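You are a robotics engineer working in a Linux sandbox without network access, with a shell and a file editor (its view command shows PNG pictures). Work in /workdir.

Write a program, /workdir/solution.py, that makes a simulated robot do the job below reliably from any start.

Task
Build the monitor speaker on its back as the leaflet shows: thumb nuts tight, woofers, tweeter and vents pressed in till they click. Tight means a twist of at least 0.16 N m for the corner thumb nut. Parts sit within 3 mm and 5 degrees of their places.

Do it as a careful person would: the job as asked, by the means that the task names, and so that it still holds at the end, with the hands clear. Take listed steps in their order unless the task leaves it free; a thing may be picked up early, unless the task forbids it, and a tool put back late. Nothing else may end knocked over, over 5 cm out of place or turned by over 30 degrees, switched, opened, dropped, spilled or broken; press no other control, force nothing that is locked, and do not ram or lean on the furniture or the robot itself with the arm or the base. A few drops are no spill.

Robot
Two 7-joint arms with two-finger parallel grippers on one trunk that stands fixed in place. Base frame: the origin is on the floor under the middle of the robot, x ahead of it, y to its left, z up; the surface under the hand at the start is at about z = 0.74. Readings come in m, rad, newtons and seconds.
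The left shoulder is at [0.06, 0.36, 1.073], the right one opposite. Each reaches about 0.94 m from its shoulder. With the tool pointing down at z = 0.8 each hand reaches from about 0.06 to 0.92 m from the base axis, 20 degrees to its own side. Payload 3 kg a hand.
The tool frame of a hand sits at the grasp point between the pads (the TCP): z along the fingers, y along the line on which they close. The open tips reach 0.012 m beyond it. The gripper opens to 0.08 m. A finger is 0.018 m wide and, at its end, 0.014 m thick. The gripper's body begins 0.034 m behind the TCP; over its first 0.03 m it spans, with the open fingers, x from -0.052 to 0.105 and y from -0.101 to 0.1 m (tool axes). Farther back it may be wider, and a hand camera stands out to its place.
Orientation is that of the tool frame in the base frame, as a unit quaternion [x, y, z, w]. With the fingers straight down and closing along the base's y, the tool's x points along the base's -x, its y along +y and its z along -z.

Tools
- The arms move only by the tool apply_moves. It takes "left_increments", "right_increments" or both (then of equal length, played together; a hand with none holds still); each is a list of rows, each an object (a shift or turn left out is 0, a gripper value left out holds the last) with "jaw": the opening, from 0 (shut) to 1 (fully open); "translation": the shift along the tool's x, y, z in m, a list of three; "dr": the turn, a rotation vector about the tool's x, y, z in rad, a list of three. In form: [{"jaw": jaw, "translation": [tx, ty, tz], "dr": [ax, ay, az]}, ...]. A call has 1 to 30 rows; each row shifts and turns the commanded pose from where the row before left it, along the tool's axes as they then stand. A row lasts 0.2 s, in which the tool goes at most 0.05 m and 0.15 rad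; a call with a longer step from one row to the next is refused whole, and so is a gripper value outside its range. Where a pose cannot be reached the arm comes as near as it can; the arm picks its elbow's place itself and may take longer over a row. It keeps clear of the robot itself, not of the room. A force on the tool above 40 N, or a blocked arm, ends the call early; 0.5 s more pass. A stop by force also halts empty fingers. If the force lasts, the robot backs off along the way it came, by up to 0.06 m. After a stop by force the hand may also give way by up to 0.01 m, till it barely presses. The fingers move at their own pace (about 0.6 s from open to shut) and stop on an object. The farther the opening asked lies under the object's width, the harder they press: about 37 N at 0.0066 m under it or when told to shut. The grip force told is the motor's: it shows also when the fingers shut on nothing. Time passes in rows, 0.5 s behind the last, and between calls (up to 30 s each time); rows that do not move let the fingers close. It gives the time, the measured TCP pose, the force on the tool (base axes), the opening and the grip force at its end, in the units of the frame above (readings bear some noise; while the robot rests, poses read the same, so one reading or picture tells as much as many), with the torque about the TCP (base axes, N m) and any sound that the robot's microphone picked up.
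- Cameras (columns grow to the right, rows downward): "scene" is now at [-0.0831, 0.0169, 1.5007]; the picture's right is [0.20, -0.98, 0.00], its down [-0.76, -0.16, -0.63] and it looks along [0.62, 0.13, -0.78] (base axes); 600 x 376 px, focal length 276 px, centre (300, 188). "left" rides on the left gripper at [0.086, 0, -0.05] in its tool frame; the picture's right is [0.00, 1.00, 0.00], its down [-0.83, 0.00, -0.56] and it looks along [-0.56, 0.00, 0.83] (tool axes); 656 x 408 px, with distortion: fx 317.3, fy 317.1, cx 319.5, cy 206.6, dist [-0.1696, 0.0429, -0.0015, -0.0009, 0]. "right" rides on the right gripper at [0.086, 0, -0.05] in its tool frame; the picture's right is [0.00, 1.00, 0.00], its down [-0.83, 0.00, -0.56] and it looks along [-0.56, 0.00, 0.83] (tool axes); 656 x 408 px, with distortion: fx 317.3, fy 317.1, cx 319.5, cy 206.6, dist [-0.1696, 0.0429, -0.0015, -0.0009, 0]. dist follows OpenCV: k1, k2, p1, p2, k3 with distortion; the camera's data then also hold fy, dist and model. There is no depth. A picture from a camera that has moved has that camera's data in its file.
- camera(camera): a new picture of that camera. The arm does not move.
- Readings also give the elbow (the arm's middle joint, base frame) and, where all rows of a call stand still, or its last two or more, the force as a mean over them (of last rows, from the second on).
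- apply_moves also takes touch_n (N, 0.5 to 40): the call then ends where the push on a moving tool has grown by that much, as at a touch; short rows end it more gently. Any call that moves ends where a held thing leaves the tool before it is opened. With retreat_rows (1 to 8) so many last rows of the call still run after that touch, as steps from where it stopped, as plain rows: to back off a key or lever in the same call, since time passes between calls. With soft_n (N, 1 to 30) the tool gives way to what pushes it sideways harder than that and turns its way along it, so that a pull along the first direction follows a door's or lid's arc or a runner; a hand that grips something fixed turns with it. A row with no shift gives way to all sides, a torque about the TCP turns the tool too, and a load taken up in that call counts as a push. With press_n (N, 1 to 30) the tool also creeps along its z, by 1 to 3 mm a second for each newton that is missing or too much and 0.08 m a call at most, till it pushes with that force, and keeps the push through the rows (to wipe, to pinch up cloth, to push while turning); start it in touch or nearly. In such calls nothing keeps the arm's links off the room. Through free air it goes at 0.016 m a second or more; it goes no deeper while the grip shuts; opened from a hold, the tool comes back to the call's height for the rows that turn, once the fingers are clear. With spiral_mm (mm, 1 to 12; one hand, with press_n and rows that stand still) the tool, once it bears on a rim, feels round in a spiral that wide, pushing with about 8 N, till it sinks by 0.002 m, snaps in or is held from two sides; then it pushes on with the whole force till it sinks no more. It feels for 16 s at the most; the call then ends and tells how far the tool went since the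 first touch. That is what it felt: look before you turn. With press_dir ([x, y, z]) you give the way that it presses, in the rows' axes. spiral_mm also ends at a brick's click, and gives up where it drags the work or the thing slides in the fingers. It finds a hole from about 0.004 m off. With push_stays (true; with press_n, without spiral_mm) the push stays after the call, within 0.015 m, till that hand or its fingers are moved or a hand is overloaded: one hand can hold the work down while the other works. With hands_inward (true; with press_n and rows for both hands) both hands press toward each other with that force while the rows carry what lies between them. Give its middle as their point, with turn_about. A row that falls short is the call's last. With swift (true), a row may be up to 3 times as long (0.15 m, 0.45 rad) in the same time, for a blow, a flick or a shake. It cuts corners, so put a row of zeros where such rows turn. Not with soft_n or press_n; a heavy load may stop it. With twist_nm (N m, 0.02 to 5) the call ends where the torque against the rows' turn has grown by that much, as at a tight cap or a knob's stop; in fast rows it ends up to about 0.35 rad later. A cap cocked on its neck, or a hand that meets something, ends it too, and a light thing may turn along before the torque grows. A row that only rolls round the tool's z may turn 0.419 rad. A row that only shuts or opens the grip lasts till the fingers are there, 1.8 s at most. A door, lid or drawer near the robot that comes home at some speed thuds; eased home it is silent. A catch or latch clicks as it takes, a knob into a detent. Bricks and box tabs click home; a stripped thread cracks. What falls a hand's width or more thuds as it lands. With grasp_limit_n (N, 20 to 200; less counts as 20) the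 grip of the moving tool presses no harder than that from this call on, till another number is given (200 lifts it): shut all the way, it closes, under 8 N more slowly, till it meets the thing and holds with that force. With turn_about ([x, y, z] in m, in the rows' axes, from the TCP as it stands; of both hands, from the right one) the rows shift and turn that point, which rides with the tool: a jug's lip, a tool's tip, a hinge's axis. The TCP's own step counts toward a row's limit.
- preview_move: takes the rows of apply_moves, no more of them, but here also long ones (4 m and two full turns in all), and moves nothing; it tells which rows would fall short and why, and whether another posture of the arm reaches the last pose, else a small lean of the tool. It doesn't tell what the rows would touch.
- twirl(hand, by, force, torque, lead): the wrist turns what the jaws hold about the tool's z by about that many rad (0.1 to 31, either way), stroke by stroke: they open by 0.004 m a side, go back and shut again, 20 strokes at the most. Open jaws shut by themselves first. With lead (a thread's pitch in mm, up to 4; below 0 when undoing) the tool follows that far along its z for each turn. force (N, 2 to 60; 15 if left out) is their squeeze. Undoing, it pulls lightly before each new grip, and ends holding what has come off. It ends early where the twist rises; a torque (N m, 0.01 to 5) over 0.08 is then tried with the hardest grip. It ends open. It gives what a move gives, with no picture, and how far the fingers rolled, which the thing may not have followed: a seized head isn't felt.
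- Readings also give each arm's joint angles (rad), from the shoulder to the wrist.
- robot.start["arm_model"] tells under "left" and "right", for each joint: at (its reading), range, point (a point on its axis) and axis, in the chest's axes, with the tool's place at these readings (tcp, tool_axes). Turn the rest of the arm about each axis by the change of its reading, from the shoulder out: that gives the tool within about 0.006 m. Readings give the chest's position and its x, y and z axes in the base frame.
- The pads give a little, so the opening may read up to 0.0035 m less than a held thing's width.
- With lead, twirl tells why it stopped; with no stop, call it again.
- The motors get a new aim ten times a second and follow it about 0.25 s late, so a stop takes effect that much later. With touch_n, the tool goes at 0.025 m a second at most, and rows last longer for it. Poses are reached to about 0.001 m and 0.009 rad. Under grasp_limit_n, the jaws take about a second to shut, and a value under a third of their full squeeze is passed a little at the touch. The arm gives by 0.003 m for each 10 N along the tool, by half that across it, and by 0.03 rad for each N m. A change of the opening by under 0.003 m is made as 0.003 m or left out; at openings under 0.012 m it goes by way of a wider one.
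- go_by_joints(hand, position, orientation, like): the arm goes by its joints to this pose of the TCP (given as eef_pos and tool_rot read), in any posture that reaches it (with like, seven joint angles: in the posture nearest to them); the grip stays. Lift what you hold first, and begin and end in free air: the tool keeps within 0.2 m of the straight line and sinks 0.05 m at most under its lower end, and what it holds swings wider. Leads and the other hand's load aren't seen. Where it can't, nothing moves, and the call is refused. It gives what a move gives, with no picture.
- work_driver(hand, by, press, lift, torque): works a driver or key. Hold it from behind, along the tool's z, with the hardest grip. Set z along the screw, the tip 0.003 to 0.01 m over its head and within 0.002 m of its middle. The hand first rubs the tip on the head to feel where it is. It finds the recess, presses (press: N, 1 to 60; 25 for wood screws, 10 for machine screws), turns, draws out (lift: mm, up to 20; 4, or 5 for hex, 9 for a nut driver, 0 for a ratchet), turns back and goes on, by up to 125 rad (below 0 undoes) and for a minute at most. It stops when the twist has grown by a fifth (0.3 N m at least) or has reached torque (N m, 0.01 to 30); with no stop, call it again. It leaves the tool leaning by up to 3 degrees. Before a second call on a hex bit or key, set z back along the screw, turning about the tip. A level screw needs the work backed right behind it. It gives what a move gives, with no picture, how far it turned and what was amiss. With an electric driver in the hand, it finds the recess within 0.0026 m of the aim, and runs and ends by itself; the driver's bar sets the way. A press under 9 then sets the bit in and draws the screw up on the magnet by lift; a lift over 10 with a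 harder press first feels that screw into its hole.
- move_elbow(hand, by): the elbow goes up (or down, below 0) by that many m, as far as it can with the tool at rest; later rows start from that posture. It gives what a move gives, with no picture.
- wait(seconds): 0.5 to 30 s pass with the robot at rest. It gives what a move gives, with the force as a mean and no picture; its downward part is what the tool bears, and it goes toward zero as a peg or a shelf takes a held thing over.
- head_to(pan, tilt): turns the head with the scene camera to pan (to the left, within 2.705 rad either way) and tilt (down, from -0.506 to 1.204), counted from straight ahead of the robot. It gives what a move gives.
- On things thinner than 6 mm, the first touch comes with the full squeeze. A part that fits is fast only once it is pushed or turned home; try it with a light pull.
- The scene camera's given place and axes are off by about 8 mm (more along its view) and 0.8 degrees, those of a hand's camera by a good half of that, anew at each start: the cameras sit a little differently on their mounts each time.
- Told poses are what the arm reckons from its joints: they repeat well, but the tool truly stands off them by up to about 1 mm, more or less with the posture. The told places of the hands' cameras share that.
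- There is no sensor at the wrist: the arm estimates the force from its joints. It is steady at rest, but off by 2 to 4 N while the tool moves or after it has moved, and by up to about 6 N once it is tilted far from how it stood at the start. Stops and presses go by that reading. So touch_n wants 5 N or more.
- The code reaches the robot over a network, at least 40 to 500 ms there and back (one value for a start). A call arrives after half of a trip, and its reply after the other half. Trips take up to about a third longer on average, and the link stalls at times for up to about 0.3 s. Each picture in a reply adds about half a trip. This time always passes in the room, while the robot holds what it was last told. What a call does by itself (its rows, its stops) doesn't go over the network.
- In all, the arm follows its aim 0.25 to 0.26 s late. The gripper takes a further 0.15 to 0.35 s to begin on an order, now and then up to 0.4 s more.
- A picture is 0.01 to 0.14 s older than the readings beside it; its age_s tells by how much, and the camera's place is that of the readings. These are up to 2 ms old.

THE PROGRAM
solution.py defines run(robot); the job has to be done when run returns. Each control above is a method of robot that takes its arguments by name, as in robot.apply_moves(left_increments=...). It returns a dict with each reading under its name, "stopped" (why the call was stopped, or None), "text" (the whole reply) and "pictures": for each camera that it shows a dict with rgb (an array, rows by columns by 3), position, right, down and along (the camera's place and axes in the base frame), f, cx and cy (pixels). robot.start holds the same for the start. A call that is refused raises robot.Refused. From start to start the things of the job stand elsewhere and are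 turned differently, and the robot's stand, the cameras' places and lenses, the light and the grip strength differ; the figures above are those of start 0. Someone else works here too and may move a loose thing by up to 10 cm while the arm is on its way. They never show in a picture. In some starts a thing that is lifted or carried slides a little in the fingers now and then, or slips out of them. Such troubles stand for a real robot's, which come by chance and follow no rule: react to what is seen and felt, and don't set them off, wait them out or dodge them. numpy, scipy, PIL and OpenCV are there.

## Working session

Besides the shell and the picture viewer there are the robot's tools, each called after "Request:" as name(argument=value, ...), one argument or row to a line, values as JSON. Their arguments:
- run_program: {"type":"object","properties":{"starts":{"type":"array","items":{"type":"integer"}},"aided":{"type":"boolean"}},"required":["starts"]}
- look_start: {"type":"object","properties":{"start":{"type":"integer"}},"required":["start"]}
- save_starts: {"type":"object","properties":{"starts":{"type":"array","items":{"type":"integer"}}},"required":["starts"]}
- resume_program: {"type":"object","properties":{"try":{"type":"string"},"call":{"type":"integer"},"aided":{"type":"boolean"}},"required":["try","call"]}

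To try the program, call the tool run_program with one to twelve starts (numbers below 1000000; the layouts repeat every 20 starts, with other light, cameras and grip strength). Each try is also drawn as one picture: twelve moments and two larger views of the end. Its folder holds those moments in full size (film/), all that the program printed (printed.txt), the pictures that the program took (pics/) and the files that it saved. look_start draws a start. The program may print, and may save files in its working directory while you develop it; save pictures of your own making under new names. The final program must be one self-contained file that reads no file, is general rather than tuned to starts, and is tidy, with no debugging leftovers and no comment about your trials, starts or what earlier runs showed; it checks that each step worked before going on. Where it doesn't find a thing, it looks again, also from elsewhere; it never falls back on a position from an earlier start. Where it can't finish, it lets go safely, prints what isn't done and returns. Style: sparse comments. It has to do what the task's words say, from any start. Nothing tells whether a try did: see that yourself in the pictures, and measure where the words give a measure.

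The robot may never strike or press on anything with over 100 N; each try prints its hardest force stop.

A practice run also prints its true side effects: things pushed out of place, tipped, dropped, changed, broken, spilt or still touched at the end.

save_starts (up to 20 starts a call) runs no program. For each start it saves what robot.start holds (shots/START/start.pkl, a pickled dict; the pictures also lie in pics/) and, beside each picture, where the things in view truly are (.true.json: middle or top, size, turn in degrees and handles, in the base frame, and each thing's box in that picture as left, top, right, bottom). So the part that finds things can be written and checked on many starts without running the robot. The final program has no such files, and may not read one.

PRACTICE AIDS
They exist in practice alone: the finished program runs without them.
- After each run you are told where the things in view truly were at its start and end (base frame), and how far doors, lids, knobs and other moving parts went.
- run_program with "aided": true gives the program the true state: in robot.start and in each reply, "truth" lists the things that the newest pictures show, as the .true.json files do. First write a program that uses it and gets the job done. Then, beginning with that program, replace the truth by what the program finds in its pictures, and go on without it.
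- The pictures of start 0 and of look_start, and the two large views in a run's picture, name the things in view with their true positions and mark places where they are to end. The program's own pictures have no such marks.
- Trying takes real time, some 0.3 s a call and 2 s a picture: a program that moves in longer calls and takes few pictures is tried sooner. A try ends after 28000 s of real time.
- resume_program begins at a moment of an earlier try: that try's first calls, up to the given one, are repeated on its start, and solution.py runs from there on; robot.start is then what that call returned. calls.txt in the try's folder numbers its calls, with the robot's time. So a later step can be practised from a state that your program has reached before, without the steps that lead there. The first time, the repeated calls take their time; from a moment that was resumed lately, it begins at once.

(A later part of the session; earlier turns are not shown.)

```bash
cd /workdir; cat src/e_arm.py src/f_bench.py
```

```text
# ---------------------------------------------------------------- arms

class Trouble(Exception):
    """A step went wrong."""


def upright(p, yaw, lean=(0, 0, 0)):
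    """Tool pose with the fingers down, turned by yaw and then leaned (base axes)."""
    return pose(p, rot(lean) @ rz(yaw) @ DOWN)


def yaw_and_lean(T):
    axis = np.cross(-UP, T[:3, 2])
    lean = unit(axis) * np.arctan2(norm(axis), -T[2, 2])
    return yaw_of(rot(-lean) @ T[:3, :3] @ DOWN), lean


def rows_through(poses):
    steps = [offset(a, b) for a, b in zip(poses, poses[1:])]
    return [{'translation': step[:3].tolist(), 'dr': step[3:].tolist()} for step in steps]


def rolling(angle):
    n = int(abs(angle) / 0.41) + 1
    return [{'dr': [0, 0, angle / n]}] * n


def swaying(sway, n, grow=1.0):
    """Small offsets of the tool that sweep the play of a part over its seat, from and to rest."""
    k = np.arange(1, n + 1)
    size = grow * np.minimum(1, np.minimum(k, n - k) / 3)
    periods = (6.5, 6.5, 10) if sway[0] == sway[1] else (11, 6, 8.5)
    x, y, turn = (size * a * np.sin(2 * np.pi * k / period + phase)
                  for a, period, phase in zip(sway, periods, (np.pi / 2, 0, 0)))
    return [spot(*values) for values in zip(x, y, 0 * k, turn)]


class Arm:
    REACH, INNER, WRIST, TOOL = 0.775, 0.305, 150 * DEG, 0.24

    def __init__(self, robot, readings, side):
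        self.robot, self.readings, self.side = robot, readings, side
        self.sign = 1 if side == 'left' else -1
        self.shoulder = np.array([0.06, 0.36 * self.sign])
        self.home = upright([0.3, 0.6 * self.sign, 1.05], 0)
        self.lens_fix, self.white = np.eye(4), None
        self.aim = self.pose
        self.load = self.grip = None
        self.clicks, self.unreached = 0, []

    def read(self, name):
        return self.readings[f'{self.side}_{name}']

    @property
    def pose(self):
        return pose(self.read('eef_pos'), Rotation.from_quat(self.read('tool_rot')).as_matrix())

    @property
    def gap(self):
        return self.read('finger_gap')

    @property
    def hand(self):
        return [solid.moved(self.pose) for solid in HAND_BODY + fingers(self.gap)]

    def over(self, goal):
        return self.pose[2, 3] - goal[2, 3]

    def holds(self, grip):
        if self.read('finger_force') <= 1.5:
            self.readings.update(self.robot.wait(seconds=0.5), stopped=self.readings['stopped'])
        return 3 * MM < self.gap < grip.width + 3 * MM and self.read('finger_force') > 1.5

    def call(self, control, **arguments):
        try:
            reply = getattr(self.robot, control)(**arguments)
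        except self.robot.Refused as refusal:
            raise Trouble(f'{control} was refused: {refusal}')
        self.readings.update(reply)
        self.clicks += 'snap' in reply['text']
        if self.load:
            self.load.T = self.pose @ inv(self.grip.T)
            if not self.holds(self.grip):
                lost, self.load, self.aim = self.load, None, self.pose
                lost.T = flat(*lost.p[:2], TABLE, yaw_of(lost.T)) @ lost.part.rest
                raise Trouble(f'the {lost.part.name} slipped out of the fingers')
        return reply

    def play(self, rows, **options):
        return self.call('apply_moves', **{self.side + '_increments': rows}, **options)

    def look(self):
        picture = self.call('camera', camera=self.side)['pictures'][self.side]
        view = View(picture, self.lens_fix, self.pose, self.gap, self.white)
        view.carried = self.load.body if self.load else []
        return view

    def wrist_point(self, T):
        return T[:2, 3] - self.TOOL * T[:2, 2]

    def stretch(self, T):
        return norm(self.wrist_point(T) - self.shoulder) + 0.09 * tilt_of(T) ** 2

    def wrist(self, p, yaw):
        """The last joint's turn away from the middle of its range."""
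        d = p[:2] - self.shoulder
        return wrap(yaw - np.arctan2(d[1], d[0]) + self.sign * 45 * DEG)

    def strain(self, T):
        """Small where the pose is easy for the arm, infinite where it is out of reach."""
        stretch, wrist = self.stretch(T), abs(self.wrist(T[:3, 3], yaw_and_lean(T)[0]))
        if not self.INNER < stretch < self.REACH or wrist > self.WRIST or self.wrist_point(T)[0] < 0.2:
            return np.inf
        if any(norm(T[:2, 3] - U[:2, 3]) < 0.02 and norm(offset(T, U)[3:]) < 0.5 for U in self.unreached):
            return np.inf
        return (wrist / self.WRIST) ** 2 + ramp(stretch, 0.68, self.REACH) + ramp(stretch, 0.34, self.INNER)

    def path(self, start, goal, step):
        """Poses from start to goal that keep off the shoulder and turn the way that the wrist allows."""
        (yaw0, lean0), (yaw1, lean1) = yaw_and_lean(start), yaw_and_lean(goal)
        p0, p1 = start[:3, 3], goal[:3, 3]
        turn = wrap(yaw1 - yaw0)
        if abs(turn) > 0.3 or norm(p1 - p0) > 0.05:
            swing = wrap(self.wrist(p0, 0) - self.wrist(p1, 0))
            turn = self.wrist(p1, yaw1) - self.wrist(p0, yaw0) + swing
        angle = abs(turn) + norm(lean1 - lean0)
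        n = int(np.ceil(max(norm(p1 - p0) / step, angle / min(0.14, 10 * step), 1)))
        poses = [upright(p0 + t * (p1 - p0), yaw0 + t * turn, lean0 + t * (lean1 - lean0))
                 for t in np.linspace(0, 1, n + 1)]
        spokes = [self.wrist_point(T) - self.shoulder for T in poses]
        least = min(self.INNER, norm(spokes[0]), norm(spokes[-1]))
        poses = [shifted(T, [*unit(d) * max(0, least - norm(d)), 0]) for T, d in zip(poses, spokes)]
        if any(norm(offset(a, b)[:3]) > 0.049 for a, b in zip(poses, poses[1:])):
            return self.path(start, goal, 0.8 * step)
        return poses[1:]

    def move(self, *goals, step=0.045, opening=None, **options):
        """Goes through the goals, and tells whether it got there without a stop."""
        poses = [self.aim]
        for goal in goals:
            poses += self.path(poses[-1], goal, step)
        rows = rows_through(poses)
        if opening is not None:
            rows[0]['jaw'] = min(opening / 0.08, 1)
        for i in range(0, len(rows), 30):
            stopped = self.play(rows[i:i + 30], **options)['stopped']
            if stopped:
                break
        off = offset(poses[-1], self.pose)
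        arrived = not stopped and norm(off[:3]) < 5 * MM and norm(off[3:]) < 0.03
        self.aim = poses[-1] if arrived else self.pose
        return arrived

    def go(self, goal, **options):
        """The force reading is rough while the arm moves, so one stop is not yet an obstacle."""
        if not self.move(goal, **options) and not self.move(goal, **{**options, 'touch_n': 9}):
            self.unreached += [] if self.readings['stopped'] else [goal]
            raise Trouble(f'the {self.side} arm did not get where it was sent')

    def rise(self, height):
        self.go(raised(self.aim, height), step=0.015)

    def settle(self, goal):
        """Goes to the goal and works off what the joints' friction leaves of the way."""
        self.go(goal, touch_n=12)
        for _ in range(3):
            off = offset(goal, self.pose)
            if norm(off[:2]) < 0.45 * MM and abs(off[5]) < 0.004:
                break
            self.aim = nudge(goal, off / 2)
            self.go(goal)

    def lower(self, goal, force=7):
        """Goes down onto the goal, or until it touches. Gives the height that is left."""
        for _ in range(3):
            before = self.over(goal)
            self.move(goal, step=0.005, touch_n=force)
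            if not 2.5 * MM < self.over(goal) < before - 1 * MM:
                break
        return self.over(goal)

    def press(self, force, offsets, **options):
        reply = self.play(rows_through([np.eye(4), *offsets]), press_n=force, **options)
        self.aim = self.pose
        return reply

    def roll(self, angle, before=(), **options):
        """Turns about the fingers' axis, clockwise from above, after the rows given."""
        self.play([*before, *rolling(angle), {}, {}], **options)
        self.aim = nudge(self.aim, [0, 0, 0, 0, 0, angle])

    def stroke(self, angle, force):
        """Opens, turns back by the angle, grips again and turns on with a slight push."""
        self.aim = nudge(self.aim, [0, 0, 0, 0, 0, -angle])
        self.roll(angle, [{'jaw': 0.38}, {'translation': [0, 0, -1 * MM]}, *rolling(-angle), {'jaw': 0},
                          {'translation': [0, 0, 1 * MM]}], grasp_limit_n=force)

    def meets_twist(self, torque):
        """Whether what is between the fingers resists a turn with that torque."""
        reply = self.call('twirl', hand=self.side, by=0.6, force=40, torque=torque)
        self.aim = self.pose
        return 'rose to the torque' in reply['text']

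    def jaw(self, opening, **options):
        if self.play([{'jaw': min(opening / 0.08, 1)}], **options)['stopped']:
            self.aim = self.pose

    def take(self, thing, grip):
        x, _, z = offset(thing.T @ grip.T, self.pose)[:3]
        self.jaw(grip.width - 13 * MM if thing.part.soft else 0, grasp_limit_n=200)
        if not self.holds(grip):
            self.jaw(grip.opening)
            raise Trouble(f'the fingers missed the {thing.part.name}')
        self.load, self.grip = thing, grip.at(nudge(grip.T, [x, 0, z, 0, 0, 0]))

    def release(self):
        thing, self.load = self.load, None
        self.jaw(self.grip.width + 10 * MM)
        return thing


# ---------------------------------------------------------------- the table and what lies on it

SAFE = 0.93
SURVEY = ((0.43, 0.36, 1.03), (0.62, 0.36, 1.0), (0.62, 0.09, 1.0), (0.43, 0.09, 1.03))


def overlook(x, y, z):
    return upright([x, y, z], 0, [0, 15 * DEG, 0])


class Bench:
    """Keeps track of the things on the table, and moves the hands safely among them."""

    def __init__(self, robot):
        readings = dict(robot.start)
        self.arms = [Arm(robot, readings, side) for side in ('left', 'right')]
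        self.speaker = self.rack = self.leaflet = None
        self.loose, self.filled, self.faults = [], [], []
        self.clutter = self.room = np.zeros((0, 3))

    def other(self, arm):
        return self.arms[arm is self.arms[0]]

    def things(self, *but):
        return [t for t in (self.speaker, self.rack, self.leaflet, *self.loose) if t and t not in but]

    def solids(self, *but):
        return [solid for thing in self.things(*but) for solid in thing.body]

    def points(self, *but):
        return np.vstack([apply(thing.T, thing.part.points) for thing in self.things(*but)])

    def racked(self):
        return [t for t in self.loose if t.slot is not None and all(t is not arm.load for arm in self.arms)
                and norm(offset(self.rack.T @ t.slot, t.T)) < 0.01]

    # ---- moving

    def clearance(self, T, gap, points):
        """The least distance from the hand at T to those of the points that are not below its fingertips."""
        hand = HAND_BODY + fingers(gap)
        middles, halves = np.array([s.T[:3, 3] for s in hand]), np.array([s.half for s in hand])
        bottom = (apply(T, middles)[:, 2] - halves @ np.abs(T[2, :3])).min()
        if bottom < TABLE + 1 * MM:
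            return 0.0
        points = apply(inv(T), points[points[:, 2] > bottom - 0.5 * MM])
        points = points[(np.abs(points) < [0.15, 0.15, 0.3]).all(1)]
        outside = np.maximum(np.abs(points[:, None] - middles) - halves, 0)
        return np.sqrt((outside ** 2).sum(-1).min(initial=0.045 ** 2))

    def cost(self, arm, T, gap, points):
        strain = arm.strain(T)
        clear = self.clearance(T, gap, points) if strain < np.inf else 0
        if clear < 2.5 * MM:
            return np.inf
        return strain + 5 * ramp(clear, 25 * MM, 0) ** 2 + 4 * ramp(self.clearance(T, gap, self.clutter), 8 * MM, 0)

    def travel(self, arm, goal, opening=None, alone=True):
        """Goes up, across and gently down. Near the leaflet it draws back before it turns."""
        if alone:
            self.park(self.other(arm))
        route = [raised(T, max(0, SAFE - T[2, 3])) for T in (arm.aim, goal)]
        if self.leaflet:
            leaflet = apply(self.leaflet.T, LEAFLET.points)
            reach = arm.load.part.radius + 0.03 if arm.load else 0
            for T in arm.path(*route, 0.045)[:-1]:
                if self.clearance(T, 0.08, leaflet) < 20 * MM or self.leaflet.solids[0].distance(T[:3, 3]) < reach:
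                    back = self.leaflet.p[0] - max(0.07, reach - 0.04)
                    route[1:1] = [shifted(T, [min(0, back - T[0, 3]), 0, 0]) for T in route]
                    break
        for T in route:
            if norm(offset(arm.aim, T)) > 1 * MM:
                arm.go(T, opening=opening if T is route[-1] else None)
        if goal[2, 3] < SAFE or (opening and abs(arm.gap - opening) > 2 * MM):
            arm.go(goal, opening=opening, touch_n=12)

    def park(self, arm):
        if norm(offset(arm.aim, arm.home)) > 0.02:
            self.travel(arm, arm.home, alone=False)

    # ---- looking

    def look_round(self, shift=(0, 0)):
        views = []
        for arm in self.arms:
            for x, y, z in SURVEY:
                self.travel(arm, overlook(x + shift[0], arm.sign * y + shift[1], z), None if arm.load else 0.08)
                views.append((arm, arm.look()))
            if arm.white is None:
                arm.white = np.median([view.white for _, view in views[-len(SURVEY):]], 0)
        return views

    def begin(self):
        """Finds the baffle, learns on it how the hand cameras sit, and then finds everything else."""
        for shift in ((0, 0), (-0.05, 0.04), (-0.08, -0.04)):
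            views = self.look_round(shift)
            matches = Plan([view for _, view in views]).matches(BAFFLE, 1)
            if matches and all(self.calibrate(arm, matches[0][1]) for arm in self.arms[::-1]):
                return self.study(views)
        raise Trouble('the front baffle was not found')

    def calibrate(self, arm, T):
        middle, views = T[:2, 3], []
        azimuth = np.arctan2(*(middle - arm.shoulder)[::-1])
        for turn, z, back in ((45, 0.97, 0.03), (-25, 0.89, 0), (-95, 0.96, 0.03), (-165, 0.89, 0)):
            yaw = azimuth + arm.sign * turn * DEG
            goal = upright([*middle, z] - rz(yaw) @ [back, 0, 0], yaw)
            arm.go(goal) if views else self.travel(arm, goal)
            views.append(arm.look())
        for radius, turn in ((0.018, 4 * DEG), (0.004, 0)):
            fits = []
            for view in views:
                tries = (locate(view, BAFFLE, raised(T, z * MM), radius, turn, FREE) for z in (0, -8, 8))
                fits += islice((found for found in tries if found.share > 0.8), 1)
            if len(fits) < 3:
                return False
            lens_fix, T, error = calibrate(fits)
            for view in views:
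                view.T = view.told @ lens_fix
        if error < 0.5:
            arm.lens_fix = lens_fix
        return error < 0.5

    def study(self, views):
        """Finds afresh everything that is not in a hand."""
        for arm, view in views:
            view.T, view.white = view.told @ arm.lens_fix, arm.white
        views, racked = [view for _, view in views], self.racked()
        self.loose = [arm.load for arm in self.arms if arm.load]
        if not self.leaflet:
            self.leaflet = next((Thing(LEAFLET, T) for score, T in Plan(views).matches(LEAFLET, 1) if score > 0.6), None)
        for T in Plan(views, self.solids(self.speaker, self.rack)).find(Speaker(self.filled)):
            self.speaker = Thing(Speaker(self.filled), self.same_way(T, self.speaker))
        if not self.rack:
            racked = [Thing(part, None, slot) for part, slot in zip([LONG_BOARD] * 2 + [SHORT_BOARD] * 2, Rack.slots)]
        rack = Rack([(board.part, board.slot) for board in racked])
        for T in Plan(views, self.solids(self.rack)).find(rack):
            self.rack = Thing(rack, T)
        if self.rack:
            self.loose += [Thing(board.part, self.rack.T @ board.slot, board.slot) for board in racked]
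        for part in (BAFFLE, WOOFER, CROSSOVER, PAD, TWEETER, LYING_VENT, NUT):
            count = sum(seat.part.name == part.name and seat not in self.filled for seat in SEATS)
            count -= sum(thing.part.name == part.name for thing in self.loose)
            if count > 0:
                self.loose += [Thing(part, T) for T in Plan(views, self.solids()).find(part, count)]
        self.clutter, self.room = Plan(views, self.solids()).clutter()

    def survey(self):
        self.study(self.look_round(np.random.uniform([-0.07, -0.05], [0, 0.05])))

    @staticmethod
    def same_way(T, thing):
        """The frame looks the same from both ends: this keeps the end that was its front."""
        return T @ spot(yaw=180) if thing and T[:3, 0] @ thing.T[:3, 0] < 0 else T

    def sight(self, view, thing):
        """Whether the view shows the thing about where it was; if so, its place is corrected."""
        inside = self.racked() if thing in self.racked() else []
        if inside:
            thing = self.rack
            thing.part = Rack([(board.part, board.slot) for board in inside])
        T, freedom = thing.T, ON_TABLE
        if thing is self.speaker:
            T, freedom = shifted(T, (TABLE - T[2, 3]) * UP), (20, 20, 1, 0, 0, 20)
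        turn, solids = 2.5 * DEG, self.solids(thing, *inside)
        if len(thing.part.turns) == 1:
            turn, freedom = 0, (20, 20, 0, 0, 0, 0)
        found = locate(view, thing.part, T, 6 * MM, turn, freedom, solids)
        seen = found.shows(thing.part)
        if found.share < thing.part.least + 0.12:
            wide = locate(view, thing.part, T, 18 * MM, 4 * turn, freedom, solids)
            unmoved = norm(offset(found.T, wide.T)[:3]) < 1 * MM and norm(offset(found.T, T)[:3]) < 3 * MM
            found = wide if wide.share > found.share + 0.05 else found
            seen = found.shows(thing.part, 0.65 if unmoved else 1)
        if seen:
            thing.T = found.T
            for board in inside:
                board.T = thing.T @ board.slot
        return seen

    def look_for(self, arm, thing):
        """Seeks a thing that is not where it was: first round that place, then over the whole table."""
        inside = self.racked() if thing in self.racked() else []
        thing, views = self.rack if inside else thing, []
        for side in (-0.06, 0.06):
            goal = overlook(np.clip(thing.p[0] - 0.03, 0.36, 0.62), np.clip(thing.p[1] + side, -0.5, 0.5), 1.0)
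            if arm.strain(goal) < np.inf:
                self.travel(arm, goal)
                views.append(arm.look())
        half = [0.15 + thing.part.radius] * 2
        found = Plan(views, self.solids(thing, *inside), thing.p[:2], half).find(thing.part) if views else []
        if not found:
            return self.survey()
        thing.T = self.same_way(found[0], thing) if thing is self.speaker else found[0]
        for board in inside:
            board.T = thing.T @ board.slot

    def measure_load(self, arm, view, least):
        """Corrects how the load sits in the fingers, if enough of its edges agree."""
        load = arm.load
        found = locate_held(view, load.part.as_held(arm.grip, arm.gap), load.T, arm.pose, load.part.in_hand)
        if found.share > least and found.count >= 10:
            load.T, arm.grip = found.T, arm.grip.at(inv(found.T) @ arm.pose)

    # ---- taking and leaving

    def pick(self, arm, thing, grip):
        """Takes the thing, or else finds out where it has gone."""
        self.travel(arm, raised(thing.T @ grip.T, thing.part.hover * MM), grip.opening)
        if not self.sight(arm.look(), thing):
            self.look_for(arm, thing)
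            return False
        goal = thing.T @ grip.T
        arm.settle(raised(goal, 20 * MM))
        if arm.lower(goal, 8) > 3 * MM:
            raise Trouble(f'the fingers met something on their way to the {thing.part.name}')
        arm.take(thing, grip)
        arm.rise(30 * MM)
        return True

    def free_place(self, arm, thing, grip, suits=lambda T: True):
        """The nearest free place on the table where this hand can set the thing down."""
        part, points = thing.part, self.points(thing)
        spots = self.room[(self.room[:, 2] > part.radius + 0.012) & between(self.room[:, 0], 0.3, 0.7), :2]
        for xy in sorted(spots, key=lambda xy: norm(xy - thing.p[:2])):
            poses = [flat(*xy, TABLE, yaw * DEG) @ part.rest for yaw in range(0, 360, 30)]
            if np.hypot(*(points[:, :2] - xy).T).min() < part.radius + 0.03:
                continue
            for T in sorted(poses, key=lambda T: arm.strain(T @ grip.T)):
                if self.cost(arm, T @ grip.T, grip.opening, points) < 4 and suits(T):
                    return T

    def set_down(self, arm, T):
        goal = T @ arm.grip.T
        self.travel(arm, raised(goal, 30 * MM))
        arm.settle(raised(goal, 22 * MM))
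        arm.lower(raised(goal, -1.5 * MM))
        arm.release().T = T
        arm.rise(40 * MM)
```

```bash
cd /workdir; cat src/g_job.py; cat dev_common.py
```

```text
# ---------------------------------------------------------------- the job

class Job(Bench):
    def build(self):
        self.begin()
        for _ in range(3):
            if not (self.speaker and self.rack):
                self.survey()
        if not (self.speaker and self.rack):
            raise Trouble('the frame or the rack of boards was not found')
        for step in STEPS:
            if step[0].part is LONG_BOARD:
                self.make_room()
            for seat in sorted(step, key=lambda seat: -self.arms[0].stretch(self.place(seat))):
                self.fill(seat)

    def place(self, seat, yaw=0):
        return self.speaker.T @ seat.T @ spot(yaw=yaw)

    def fill(self, seat):
        for attempts_left in range(5, -1, -1):
            try:
                self.free_hands()
                arm = self.fetch(seat)
                thing = arm.load
                self.mount(arm, seat)
                break
            except Trouble as trouble:
                print(f'{seat.part.name}: {trouble}')
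                if not attempts_left:
                    raise
        self.loose.remove(thing)
        self.filled.append(seat)
        self.speaker.part = Speaker(self.filled)

    def free_hands(self):
        for arm in self.arms:
            if arm.load:
                thing = arm.load
                T = self.free_place(arm, thing, arm.grip) if thing.slot is None else self.rack.T @ thing.slot
                if T is None:
                    raise Trouble(f'there is no room to put the {thing.part.name} down')
                self.set_down(arm, T)

    # ---- getting a part into the right hand

    def best_turn(self, arm, seat, grip, thing):
        """The cost, the yaw and the height of release of the best way into the seat."""
        points = self.points(thing)
        return min((self.cost(arm, raised(self.place(seat, yaw) @ grip.T, height), grip.width + 10 * MM, points)
                    + 2 * k ** 0.5, yaw, height)
                   for yaw in seat.part.symmetry for k, height in enumerate(seat.part.let_go(grip)))

    def best_way(self, thing, seat, at_seat):
        """The cost, the hand and the grip with which the thing is best taken to the seat."""
        best, points = (np.inf, None, None), self.points(thing)
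        for arm in self.arms:
            for grip in thing.part.grips:
                last = self.other(arm) if thing.part is LYING_VENT else arm
                key = last, seat, seat.part.grips[0] if isinstance(seat.part, Round) else grip
                if key not in at_seat:
                    at_seat[key] = self.best_turn(*key, thing)[0] + grip.cost
                if at_seat[key] < best[0]:
                    cost = at_seat[key] + self.cost(arm, thing.T @ grip.T, grip.opening, points)
                    best = (cost, arm, grip) if cost < best[0] else best
        return best

    def choose(self, seat, at_seat):
        """The thing for the seat, with the other empty seats of its kind in mind."""
        things = [thing for thing in self.loose if thing.part.name == seat.part.name]
        things = [thing for thing in things if norm(thing.p - self.place(seat)[:3, 3]) < 0.025] or things
        seats = [seat] + [s for s in SEATS if s.part is seat.part and s is not seat and s not in self.filled]
        if things:
            costs = [[min(self.best_way(thing, s, at_seat)[0], 30) for thing in things] for s in seats[:len(things)]]
            return things[linear_sum_assignment(costs)[1][0]]

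    def fetch(self, seat):
        """Gives the hand that then holds a part for the seat."""
        for _ in range(6):
            at_seat = {}
            thing = self.choose(seat, at_seat)
            if not thing:
                self.survey()
                continue
            _, arm, grip = self.best_way(thing, seat, at_seat)
            if not arm:
                self.relay(thing, seat)
            elif self.pick(arm, thing, grip):
                return self.hand_over(arm) if thing.part is LYING_VENT else arm
        raise Trouble('it was not found')

    @contextmanager
    def ahead(self, seat):
        """Pretends for a while that the steps before the seat's are done."""
        done = [s for s in SEATS[:SEATS.index(seat)] if s.part is not seat.part]
        now = self.speaker.part, self.loose
        self.speaker.part = Speaker({*done, *self.filled})
        self.loose = [thing for thing in self.loose if all(thing.part.name != s.part.name for s in done)]
        yield
        self.speaker.part, self.loose = now

    def ways_out(self, thing):
        """Cost, hand and grip of the ways to lift the thing at all, the best first."""
        part, points, ways = thing.part, self.points(thing), []
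        for grip in part.grips + part.spare:
            for lean in (0, -15, 15, -27, 27, -38, 38):
                T = raised(nudge(thing.T @ grip.T, [0, 0, 0, 0, lean * DEG, 0]), 3 * MM if lean else 0)
                ways += [(grip.cost + abs(lean) / 15 + self.cost(arm, T, grip.opening, points), arm,
                          grip.at(inv(thing.T) @ T)) for arm in self.arms]
        return sorted(ways, key=lambda way: way[0])

    def relay(self, thing, seat):
        """Moves a thing that no hand can take to its seat to a place from which one can."""
        at_seat = {}

        def suits(T):
            before, thing.T = thing.T, T
            with self.ahead(seat):
                cost = self.best_way(thing, seat, at_seat)[0]
            thing.T = before
            return cost < min(at_seat.values()) + 2

        ways = self.ways_out(thing) if thing.slot is None else []
        for cost, arm, grip in ways[:2] + [way for way in ways if way[1] is not ways[0][1]][:2]:
            T = self.free_place(arm, thing, grip, suits) if cost < np.inf else None
            if T is not None:
                if self.pick(arm, thing, grip):
                    self.set_down(arm, T)
                return
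        raise Trouble('it is out of reach')

    def make_room(self):
        """Moves those things aside that the walls of the speaker are going to hem in."""
        for seat in [seat for seat in SEATS if isinstance(seat.part, Round)]:
            with self.ahead(seat):
                thing = self.choose(seat, {})
                hemmed = thing and not self.best_way(thing, seat, {})[1]
                later = self.ways_out(thing)[0][0] if hemmed else 0
            if hemmed and self.ways_out(thing)[0][0] < later - 1:
                try:
                    self.relay(thing, seat)
                except Trouble as trouble:
                    print(f'{seat.part.name}: {trouble}')
                    self.free_hands()

    def hand_over(self, giver):
        """Passes a vent, held by its tube, to the other hand, which takes it by its flange."""
        taker, vent, grip = self.other(giver), giver.load, VENT.grips[0]
        self.travel(giver, upright([0.45, 0, 0.96], -giver.sign * 90 * DEG, [-giver.sign * 42 * DEG, 0, 0]))

        def target():
            z = -vent.T[:3, 2]
            y = unit(np.cross(z, giver.pose[:3, 2]))
            return pose(apply(vent.T, grip.T[:3, 3]), np.c_[np.cross(y, z), y, z])

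        self.travel(taker, nudge(target(), [0, 0, -0.07, 0, 0, 0]), grip.opening, alone=False)
        taker.go(nudge(target(), [0, 0, -0.025, 0, 0, 0]), touch_n=10)
        found = locate_held(taker.look(), VENT, vent.T, giver.pose, (4, 2, 4, 2, 8, 2), giver.hand)
        if found.shows(VENT):
            vent.T = found.T
        goal, T = target(), vent.T
        taker.go(goal, touch_n=8)
        taker.take(vent, grip.at(inv(T) @ goal))
        giver.release()
        vent.part = VENT
        giver.go(nudge(giver.aim, [0, 0, -0.05, 0, 0, 0]), step=0.02)
        self.park(giver)
        return taker

    # ---- putting a part into its seat

    def mount(self, arm, seat):
        part, thing, clicks = seat.part, arm.load, arm.clicks
        yaw, height = self.approach(arm, seat)
        if isinstance(part, Board):
            self.slot_in(arm, seat, yaw, height)
        elif part is PAD:
            arm.lower(raised(self.aim_at(arm, seat, yaw, 14 * MM), -1 * MM))
        elif isinstance(part, Plug):
            self.feel_in(arm, seat, yaw, part.let_go(arm.grip)[0])
        else:
            self.feel_in(arm, seat, yaw, (NUT.start if part is NUT else -1) * MM)
        if part is NUT:
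            return self.tighten(arm, seat)
        arm.release()
        arm.rise((60 if part.radius > 0.03 else 30) * MM)
        thing.T = self.place(seat, yaw)
        if isinstance(part, Plug):
            self.press_home(arm, thing, clicks)
        elif not isinstance(part, Board):
            self.inspect(arm, thing, seat, yaw)
        elif height:
            self.inspect_board(self.other(arm), thing)

    def approach(self, arm, seat):
        """Brings the load high over its seat, and gives the yaw and the height at which to let it go."""
        for _ in range(3):
            cost, yaw, height = self.best_turn(arm, seat, arm.grip, arm.load)
            if cost == np.inf:
                raise Trouble('its seat is out of reach')
            goal = self.place(seat, yaw) @ arm.grip.T
            self.travel(arm, raised(goal, max(SAFE - goal[2, 3], 0.14 if seat.part is BAFFLE else 0)))
            view = arm.look()
            if not isinstance(seat.part, Board):
                self.measure_load(arm, view, 0.55)
            if self.sight(view, self.speaker):
                return yaw, height
            self.look_for(arm, self.speaker)
        raise Trouble('the frame was not found')

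    def aim_at(self, arm, seat, yaw, height):
        """Looks again from just over the seat, and sets the load that high over it."""
        arm.go(raised(self.place(seat, yaw) @ arm.grip.T, height + (50 if seat.part is BAFFLE else 8) * MM), touch_n=12)
        view = arm.look()
        self.measure_load(arm, view, 0.72)
        if not self.sight(view, self.speaker):
            yaw, _ = self.approach(arm, seat)
            arm.go(raised(self.place(seat, yaw) @ arm.grip.T, height + 8 * MM), touch_n=12)
        goal = self.place(seat, yaw) @ arm.grip.T
        arm.settle(raised(goal, height))
        return goal

    def sway_down(self, arm, part, goal, grow):
        """Lowers the load a little past its seat's rim, swaying it. Tells whether it went in."""
        offsets = swaying(part.sway, 24, grow)
        heights = np.linspace(part.rim + 1.5, part.rim - 4.5, len(offsets)) * MM
        if arm.move(*[raised(goal, z) @ off for z, off in zip(heights, offsets)], touch_n=7):
            return True
        for more in (1.2, 2):
            if arm.over(goal) < (part.rim - 2.8) * MM:
                break
            if part is NUT:
                arm.press(8, [np.eye(4)] * 3, spiral_mm=2 * more)
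            else:
                arm.press(6, swaying(part.sway, 18, grow * more))
        return arm.over(goal) < (part.rim - 2.8) * MM

    def feel_in(self, arm, seat, yaw, depth):
        """Sets the load in until it is only depth over its seat."""
        part = seat.part
        for grow in (1, 1.3, 1.7):
            if grow > 1:
                yaw, _ = self.approach(arm, seat)
            goal = self.aim_at(arm, seat, yaw, (part.rim + 4) * MM)
            if self.sway_down(arm, part, goal, grow):
                for _ in range(3):
                    if arm.lower(raised(arm.aim, depth - arm.aim[2, 3] + goal[2, 3])) < 2.5 * MM:
                        return
                    arm.press(6, swaying(part.sway, 12))
                    if arm.over(goal) < depth + 2.5 * MM:
                        return
            arm.rise((part.rim + 10) * MM - arm.over(goal))
        raise Trouble('it did not go in')

    def watch_from(self, arm, T):
        """A pose from which the other hand sees the face of a board that this one holds over T."""
        watcher, points, best = self.other(arm), self.points(arm.load), (np.inf, None)
        limb = np.linspace(arm.shoulder, arm.wrist_point(arm.pose), 20)
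        for turn in [side + a for side in (90, 270) for a in range(-60, 61, 10)]:
            yaw = yaw_of(T) + turn * DEG
            for distance in (0.2, 0.24):
                goal = upright([*T[:2, 3], 0.97] - rz(yaw) @ [distance, 0, 0], yaw, rz(yaw) @ [0, -25 * DEG, 0])
                own = np.linspace(watcher.shoulder, watcher.wrist_point(goal), 20)
                apart = np.linalg.norm(own[:, None] - limb, axis=-1).min()
                cost = watcher.strain(goal) / 2 + (wrap(turn - 90, 180) / 30) ** 2 + 20 * distance \
                    + 3 * ramp(apart, 0.28, 0.18)
                if cost < best[0] and apart > 0.18 and self.clearance(goal, 0.08, points) > 30 * MM:
                    best = cost, goal
        if best[1] is None:
            raise Trouble('the other hand cannot see the board')
        return best[1]

    def watch(self, arm, T):
        """Measures by the other hand's camera how the board sits. Gives its lower corners' heights over T."""
        view, board = self.other(arm).look(), arm.load
        frame = Thing(self.speaker.part, self.speaker.T)
        found = locate(view, frame.part, frame.T, 5 * MM, 0, (5, 5, 1, 0, 0, 1), self.solids(self.speaker) + arm.hand)
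        if not found.shows(frame.part):
            raise Trouble('the frame is not where it was')
        frame.T = found.T
        tool = frame.T @ inv(self.speaker.T) @ arm.pose
        found = locate_held(view, board.part, tool @ inv(arm.grip.T), tool, board.part.in_hand, arm.hand + frame.solids)
        if found.share > 0.5 and found.count >= 30:
            arm.grip = arm.grip.at(inv(found.T) @ tool)
            board.T = arm.pose @ inv(arm.grip.T)
        return apply(board.T, [[s * board.part.radius, 0, 0] for s in (-1, 1)])[:, 2] - T[2, 3]

    def slot_in(self, arm, seat, yaw, height):
        part = seat.part
        self.travel(self.other(arm), self.watch_from(arm, self.place(seat)), 0.08, alone=False)
        for grow in (1, 1, 1.4, 1.4, 1.8):
            self.watch(arm, self.place(seat))
            arm.settle(raised(self.place(seat, yaw) @ arm.grip.T, (part.rim + 8) * MM))
            self.sight(arm.look(), self.speaker)
            self.watch(arm, self.place(seat))
            goal = self.place(seat, yaw) @ arm.grip.T
            arm.settle(raised(goal, (part.rim + 4) * MM))
            self.sway_down(arm, part, goal, grow)
            if self.watch(arm, self.place(seat)).max() < (part.rim - 2) * MM:
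                goal = self.place(seat, yaw) @ arm.grip.T
                arm.go(raised(goal, arm.over(goal) - 1 * MM), touch_n=12)
                for _ in range(3):
                    if arm.lower(raised(goal, height - 2 * MM), 8) < 4 * MM:
                        return
                    arm.press(6, swaying(part.sway, 12, 0.7))
            arm.rise((part.rim + 12) * MM - arm.over(goal))
        raise Trouble('it did not go into its slots')

    def stroke_room(self, arm, T):
        """The yaw at which a stroke about the pose T begins, and how far it may turn."""
        points, yaw = self.points(self.speaker, arm.load), yaw_and_lean(T)[0]

        def room(way):
            for a in np.arange(1, 19) * 10 * DEG:
                turned = upright(T[:3, 3], yaw + way * a)
                if arm.strain(turned) == np.inf or self.clearance(turned, 32 * MM, points) < 10 * MM:
                    return a - 10 * DEG
            return np.pi

        back, on = room(1), room(-1)
        if back + on < 0.5:
            raise Trouble('there is no room to turn it')
        stroke = min(back + on, 3.2)
        return yaw + stroke * back / (back + on), stroke

    def tighten(self, arm, seat):
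        """Runs the nut down with a light grip, twists it home with the hardest, and tries its twist."""
        yaw = yaw_and_lean(arm.pose)[0]
        p = self.place(seat)[:3, 3] + 16 * MM * UP
        first, stroke = self.stroke_room(arm, upright(p, yaw))
        arm.roll(max(0, wrap(yaw - first + stroke / 2) + stroke / 2))
        arm.release()
        for angle in (41, 12, 12):
            arm.settle(upright(p, first - stroke))
            for force in [20] * int(angle / stroke + 1) + [200, 200]:
                arm.stroke(stroke, force)
                if arm.gap < 15 * MM:
                    arm.jaw(32 * MM, grasp_limit_n=200)
                    raise Trouble('it came off its stud')
            arm.jaw(32 * MM)
            arm.go(upright(p, first - stroke + min(stroke, 1.2)))
            if arm.meets_twist(0.18):
                break
        else:
            self.faults.append('a thumb nut is not tight')
        arm.jaw(32 * MM, grasp_limit_n=200)
        arm.rise(30 * MM)

    @staticmethod
    def check(thing, found, height, aside=np.inf):
        """Objects if the thing was found to stand higher than it should, or off to a side."""
        part, off = thing.part, offset(thing.T, found.T)
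        lift = (apply(found.T, part.points) - apply(thing.T, part.points))[:, 2].max()
        print('inspect', part.name, (off / np.repeat([MM, DEG], 3)).round(1), round(lift / MM, 1), round(found.share, 2), found.count)
        if found.shows(part):
            thing.T = found.T
            if lift > height or norm(off[:2]) > aside:
                raise Trouble('it does not sit right')

    def inspect(self, arm, thing, seat, yaw):
        view = arm.look()
        if thing.part is not BAFFLE:
            self.sight(view, self.speaker)
        thing.T = self.place(seat, yaw)
        self.check(thing, locate(view, thing.part, thing.T, 3 * MM, 0, [3] * 6, self.speaker.solids), 3.2 * MM, 3 * MM)

    def inspect_board(self, watcher, board):
        """For a board that was left to slide the rest of its way down."""
        view, solids = watcher.look(), self.speaker.solids + self.other(watcher).hand
        self.check(board, max((fit(view, board.part, raised(board.T, z), (1, 1, 3, 0.1, 3, 0.1), solids, board.T)
                               for z in np.arange(0, 40, 2) * MM), key=lambda found: found.count), 5 * MM)

    def press_home(self, arm, plug, clicks):
        """Pushes on the flange with both fingertips, harder each time, until it clicks."""
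        part, yaw, depth = plug.part, yaw_and_lean(arm.aim)[0], plug.p[2]
        for forces in ((14, 26, 32), (26, 36)):
            self.check(plug, locate(arm.look(), part, plug.T, 3 * MM, 0, (2, 2, 2, 3, 3, 0), self.speaker.solids), 7 * MM)
            goal = upright([*plug.p[:2], depth + (part.top + 12) * MM], yaw)
            arm.go(raised(goal, 12 * MM), opening=part.apart * MM, touch_n=12)
            arm.settle(raised(goal, 8 * MM))
            arm.lower(goal)
            for force in forces:
                if arm.clicks == clicks:
                    arm.press(force, [np.eye(4)] * 8)
            arm.rise(30 * MM)
            if arm.clicks > clicks:
                return
        self.faults.append(f'a {part.name} did not click')

    def finish(self):
        try:
            self.free_hands()
        except Trouble as trouble:
            print(f'could not put down what was held: {trouble}')
        for arm in self.arms:
            self.park(arm)


def run(robot):
    job = Job(robot)
    try:
        job.build()
    except Trouble as trouble:
        print(f'stopped: {trouble}')
    job.finish()
    faults = job.faults + [f'a {seat.part.name} is not fitted' for seat in SEATS if seat not in job.filled]
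    print('not done: ' + '; '.join(faults) if faults else 'the speaker is built')


import pickle,os,time,traceback,builtins
np.set_printoptions(precision=2,suppress=True,linewidth=170)
LOG=open('log.txt','w'); NPIC=[0]; NCALL=[0]; JOB=[None]; QUIET=[0]
def log(*a): builtins.print(*a,file=LOG,flush=True)
def print(*a):
    log('PRINT',*a)
    if a[0]!='inspect': builtins.print(*a)
def pstr(T): return '%s %s'%((T[:3,3]*1e3).round(1),(rotvec(T[:3,:3])/DEG).round(1))
def pid(p): return ('speaker',[ALLSEATS.index(s) for s in p.filled]) if isinstance(p,Speaker) else ('rack',[(b.T,b.half) for b in p.solids]) if isinstance(p,Rack) else ('pad',p.block.half[:2]*1e3) if isinstance(p,Pad) and p is not PAD else [k for k,v in globals().items() if v is p and k.isupper()][0]
ALLSEATS=[s for st in STEPS for s in st]
def keep(view,item=None):
    os.makedirs('dbg',exist_ok=True)
    if not hasattr(view,'n'):
        NPIC[0]+=1; view.n=NPIC[0]; view.items=[]
    if item: view.items.append((pid(item[0]),item[1],[(b.T,b.half,b.round) for b in item[2]]))
    pickle.dump(dict(pic=view.pic,fix=inv(view.told)@view.T,tool=view.tool,gap=view.gap,white=view.white,items=view.items[-3:],side=view.side),open('dbg/%03d.pkl'%view.n,'wb'))
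    return view.n
_call=Arm.call
def call(a,control,**k):
    NCALL[0]+=1
    try: r=_call(a,control,**k)
    except Trouble as t: log('  #%d'%NCALL[0],control,'TROUBLE',t,a.pose[:3,3]*1e3,a.readings['text'].split('head pan')[-1][22:].replace('\n','|')); raise
    if control=='camera': a.lastpic=r['pictures'][a.side]
    else:
        extra=r['text'].split('head pan')[-1].split('\n',1)[1:]; extra=extra[0].replace('\n',' | ') if extra else ''
        extra=extra.replace('; the commanded pose now lies on the row\'s line, as far along as the tool got','').replace('the force on the tool changed by as much as was asked','TOUCH')
        import re; extra=re.sub(r'stops so far.*? N( \| )?','',extra).replace('; the commanded pose is now the measured one','').replace(' (left hand)','').replace(' (right hand)','')
        n=len(k.get(a.side+'_increments',()))
        log('  #%d %.0fs'%(NCALL[0],r['t']),a.side[0],control if not n else 'x%d'%n,' '.join('%s=%.3g'%(x[:5],y) for x,y in k.items() if isinstance(y,(int,float))),(a.pose[:3,3]*1e3).round(1),'%.1f'%(yaw_and_lean(a.pose)[0]/DEG),np.round(a.read('force')),'g%.1f %.0fN'%(a.gap*1e3,a.read('finger_force')),'m%.2f'%a.read('moment')[2],'J%.1f,%.1f'%(a.read('joint angles')[2],a.read('joint angles')[4]),extra)
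    return r
Arm.call=call
_look=Arm.look
def look(a):
    v=_look(a); v.pic=a.lastpic; v.gap=a.gap; v.side=a.side; keep(v); return v
Arm.look=look
_locate,_held=locate,locate_held
def locate(view,part,T,radius=0.008,turn=0.0,freedom=ON_TABLE,solids=()):
    f=_locate(view,part,T,radius,turn,freedom,solids)
    if not QUIET[0]: log(' loc',keep(view,(part,f.T,solids)),part.name,(f.T[:3,3]-T[:3,3])*1e3,rotvec(f.T[:3,:3]@T[:3,:3].T)/DEG,'%.2f n%d'%(f.share,f.count))
    return f
def locate_held(view,part,T,tool,freedom,solids=()):
    f=_held(view,part,T,tool,freedom,solids)
    log(' held',keep(view,(part,f.T,solids)),part.name,pstr(inv(tool)@f.T@inv(T)@tool),'%.2f n%d'%(f.share,f.count)); return f
_find=Plan.find
def find(s,part,count=1):
    QUIET[0]=1; r=_find(s,part,count); QUIET[0]=0
    log(' find',part.name,count,[(T[:2,3].round(3).tolist(),round(yaw_of(T)/DEG)) for T in r]); return r
Plan.find=find
def save_state(j):
    def th(t): return t and (pid(t.part),t.T,t.slot)
    os.makedirs('state',exist_ok=True)
    pickle.dump(dict(arms=[(a.lens_fix,a.white,a.aim) for a in j.arms],speaker=j.speaker.T,rack=j.rack.T,leaflet=j.leaflet and j.leaflet.T,loose=[th(t) for t in j.loose],filled=[ALLSEATS.index(s) for s in j.filled],clutter=j.clutter,room=j.room),open('state/%d.pkl'%NCALL[0],'wb'))
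def traced(cls,name):
    f=getattr(cls,name)
    def g(s,*a,**k):
        if name=='fill': save_state(s); log('======',NCALL[0],a[0].part.name,a[0].T[:2,3]*1e3)
        else: log('--',name,*[x.side if isinstance(x,Arm) else x.part.name if isinstance(x,Thing) else '' for x in a])
        r=f(s,*a,**k)
        if name in('watch','sway_down','calibrate'): log('   ->',r*1e3 if name=='watch' else r,pstr(inv(s.speaker.T)@a[0].load.T) if name!='calibrate' else pstr(a[0].lens_fix))
        return r
    setattr(cls,name,g)
for n in 'fill pick relay hand_over approach aim_at sway_down watch tighten inspect press_home look_for survey set_down calibrate'.split(): traced(Job,n)
RESUME=None
_begin=Job.begin
def begin(j):
    if not RESUME: return _begin(j)
    d=pickle.load(open('/workdir/runs/%s/state/%d.pkl'%RESUME,'rb')); NCALL[0]=RESUME[1]
    for a,x in zip(j.arms,d['arms']): a.lens_fix,a.white,a.aim=x
    j.filled=[ALLSEATS[i] for i in d['filled']]; j.speaker=Thing(Speaker(j.filled),d['speaker']); j.rack=Thing(Rack([]),d['rack'])
    j.leaflet=None if d['leaflet'] is None else Thing(LEAFLET,d['leaflet']); j.loose=[Thing(globals()[p],T,s) for p,T,s in d['loose']]; j.clutter,j.room=d['clutter'],d['room']
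    f=Job.fill; Job.fill=lambda s,seat: None if seat in s.filled else f(s,seat)
Job.begin=begin
_run=run
def run(robot):
    t=time.time()
    try: _run(robot)
    except Exception: log(traceback.format_exc()); builtins.print(traceback.format_exc()[-600:])
    log('real %.0f'%(time.time()-t))
```

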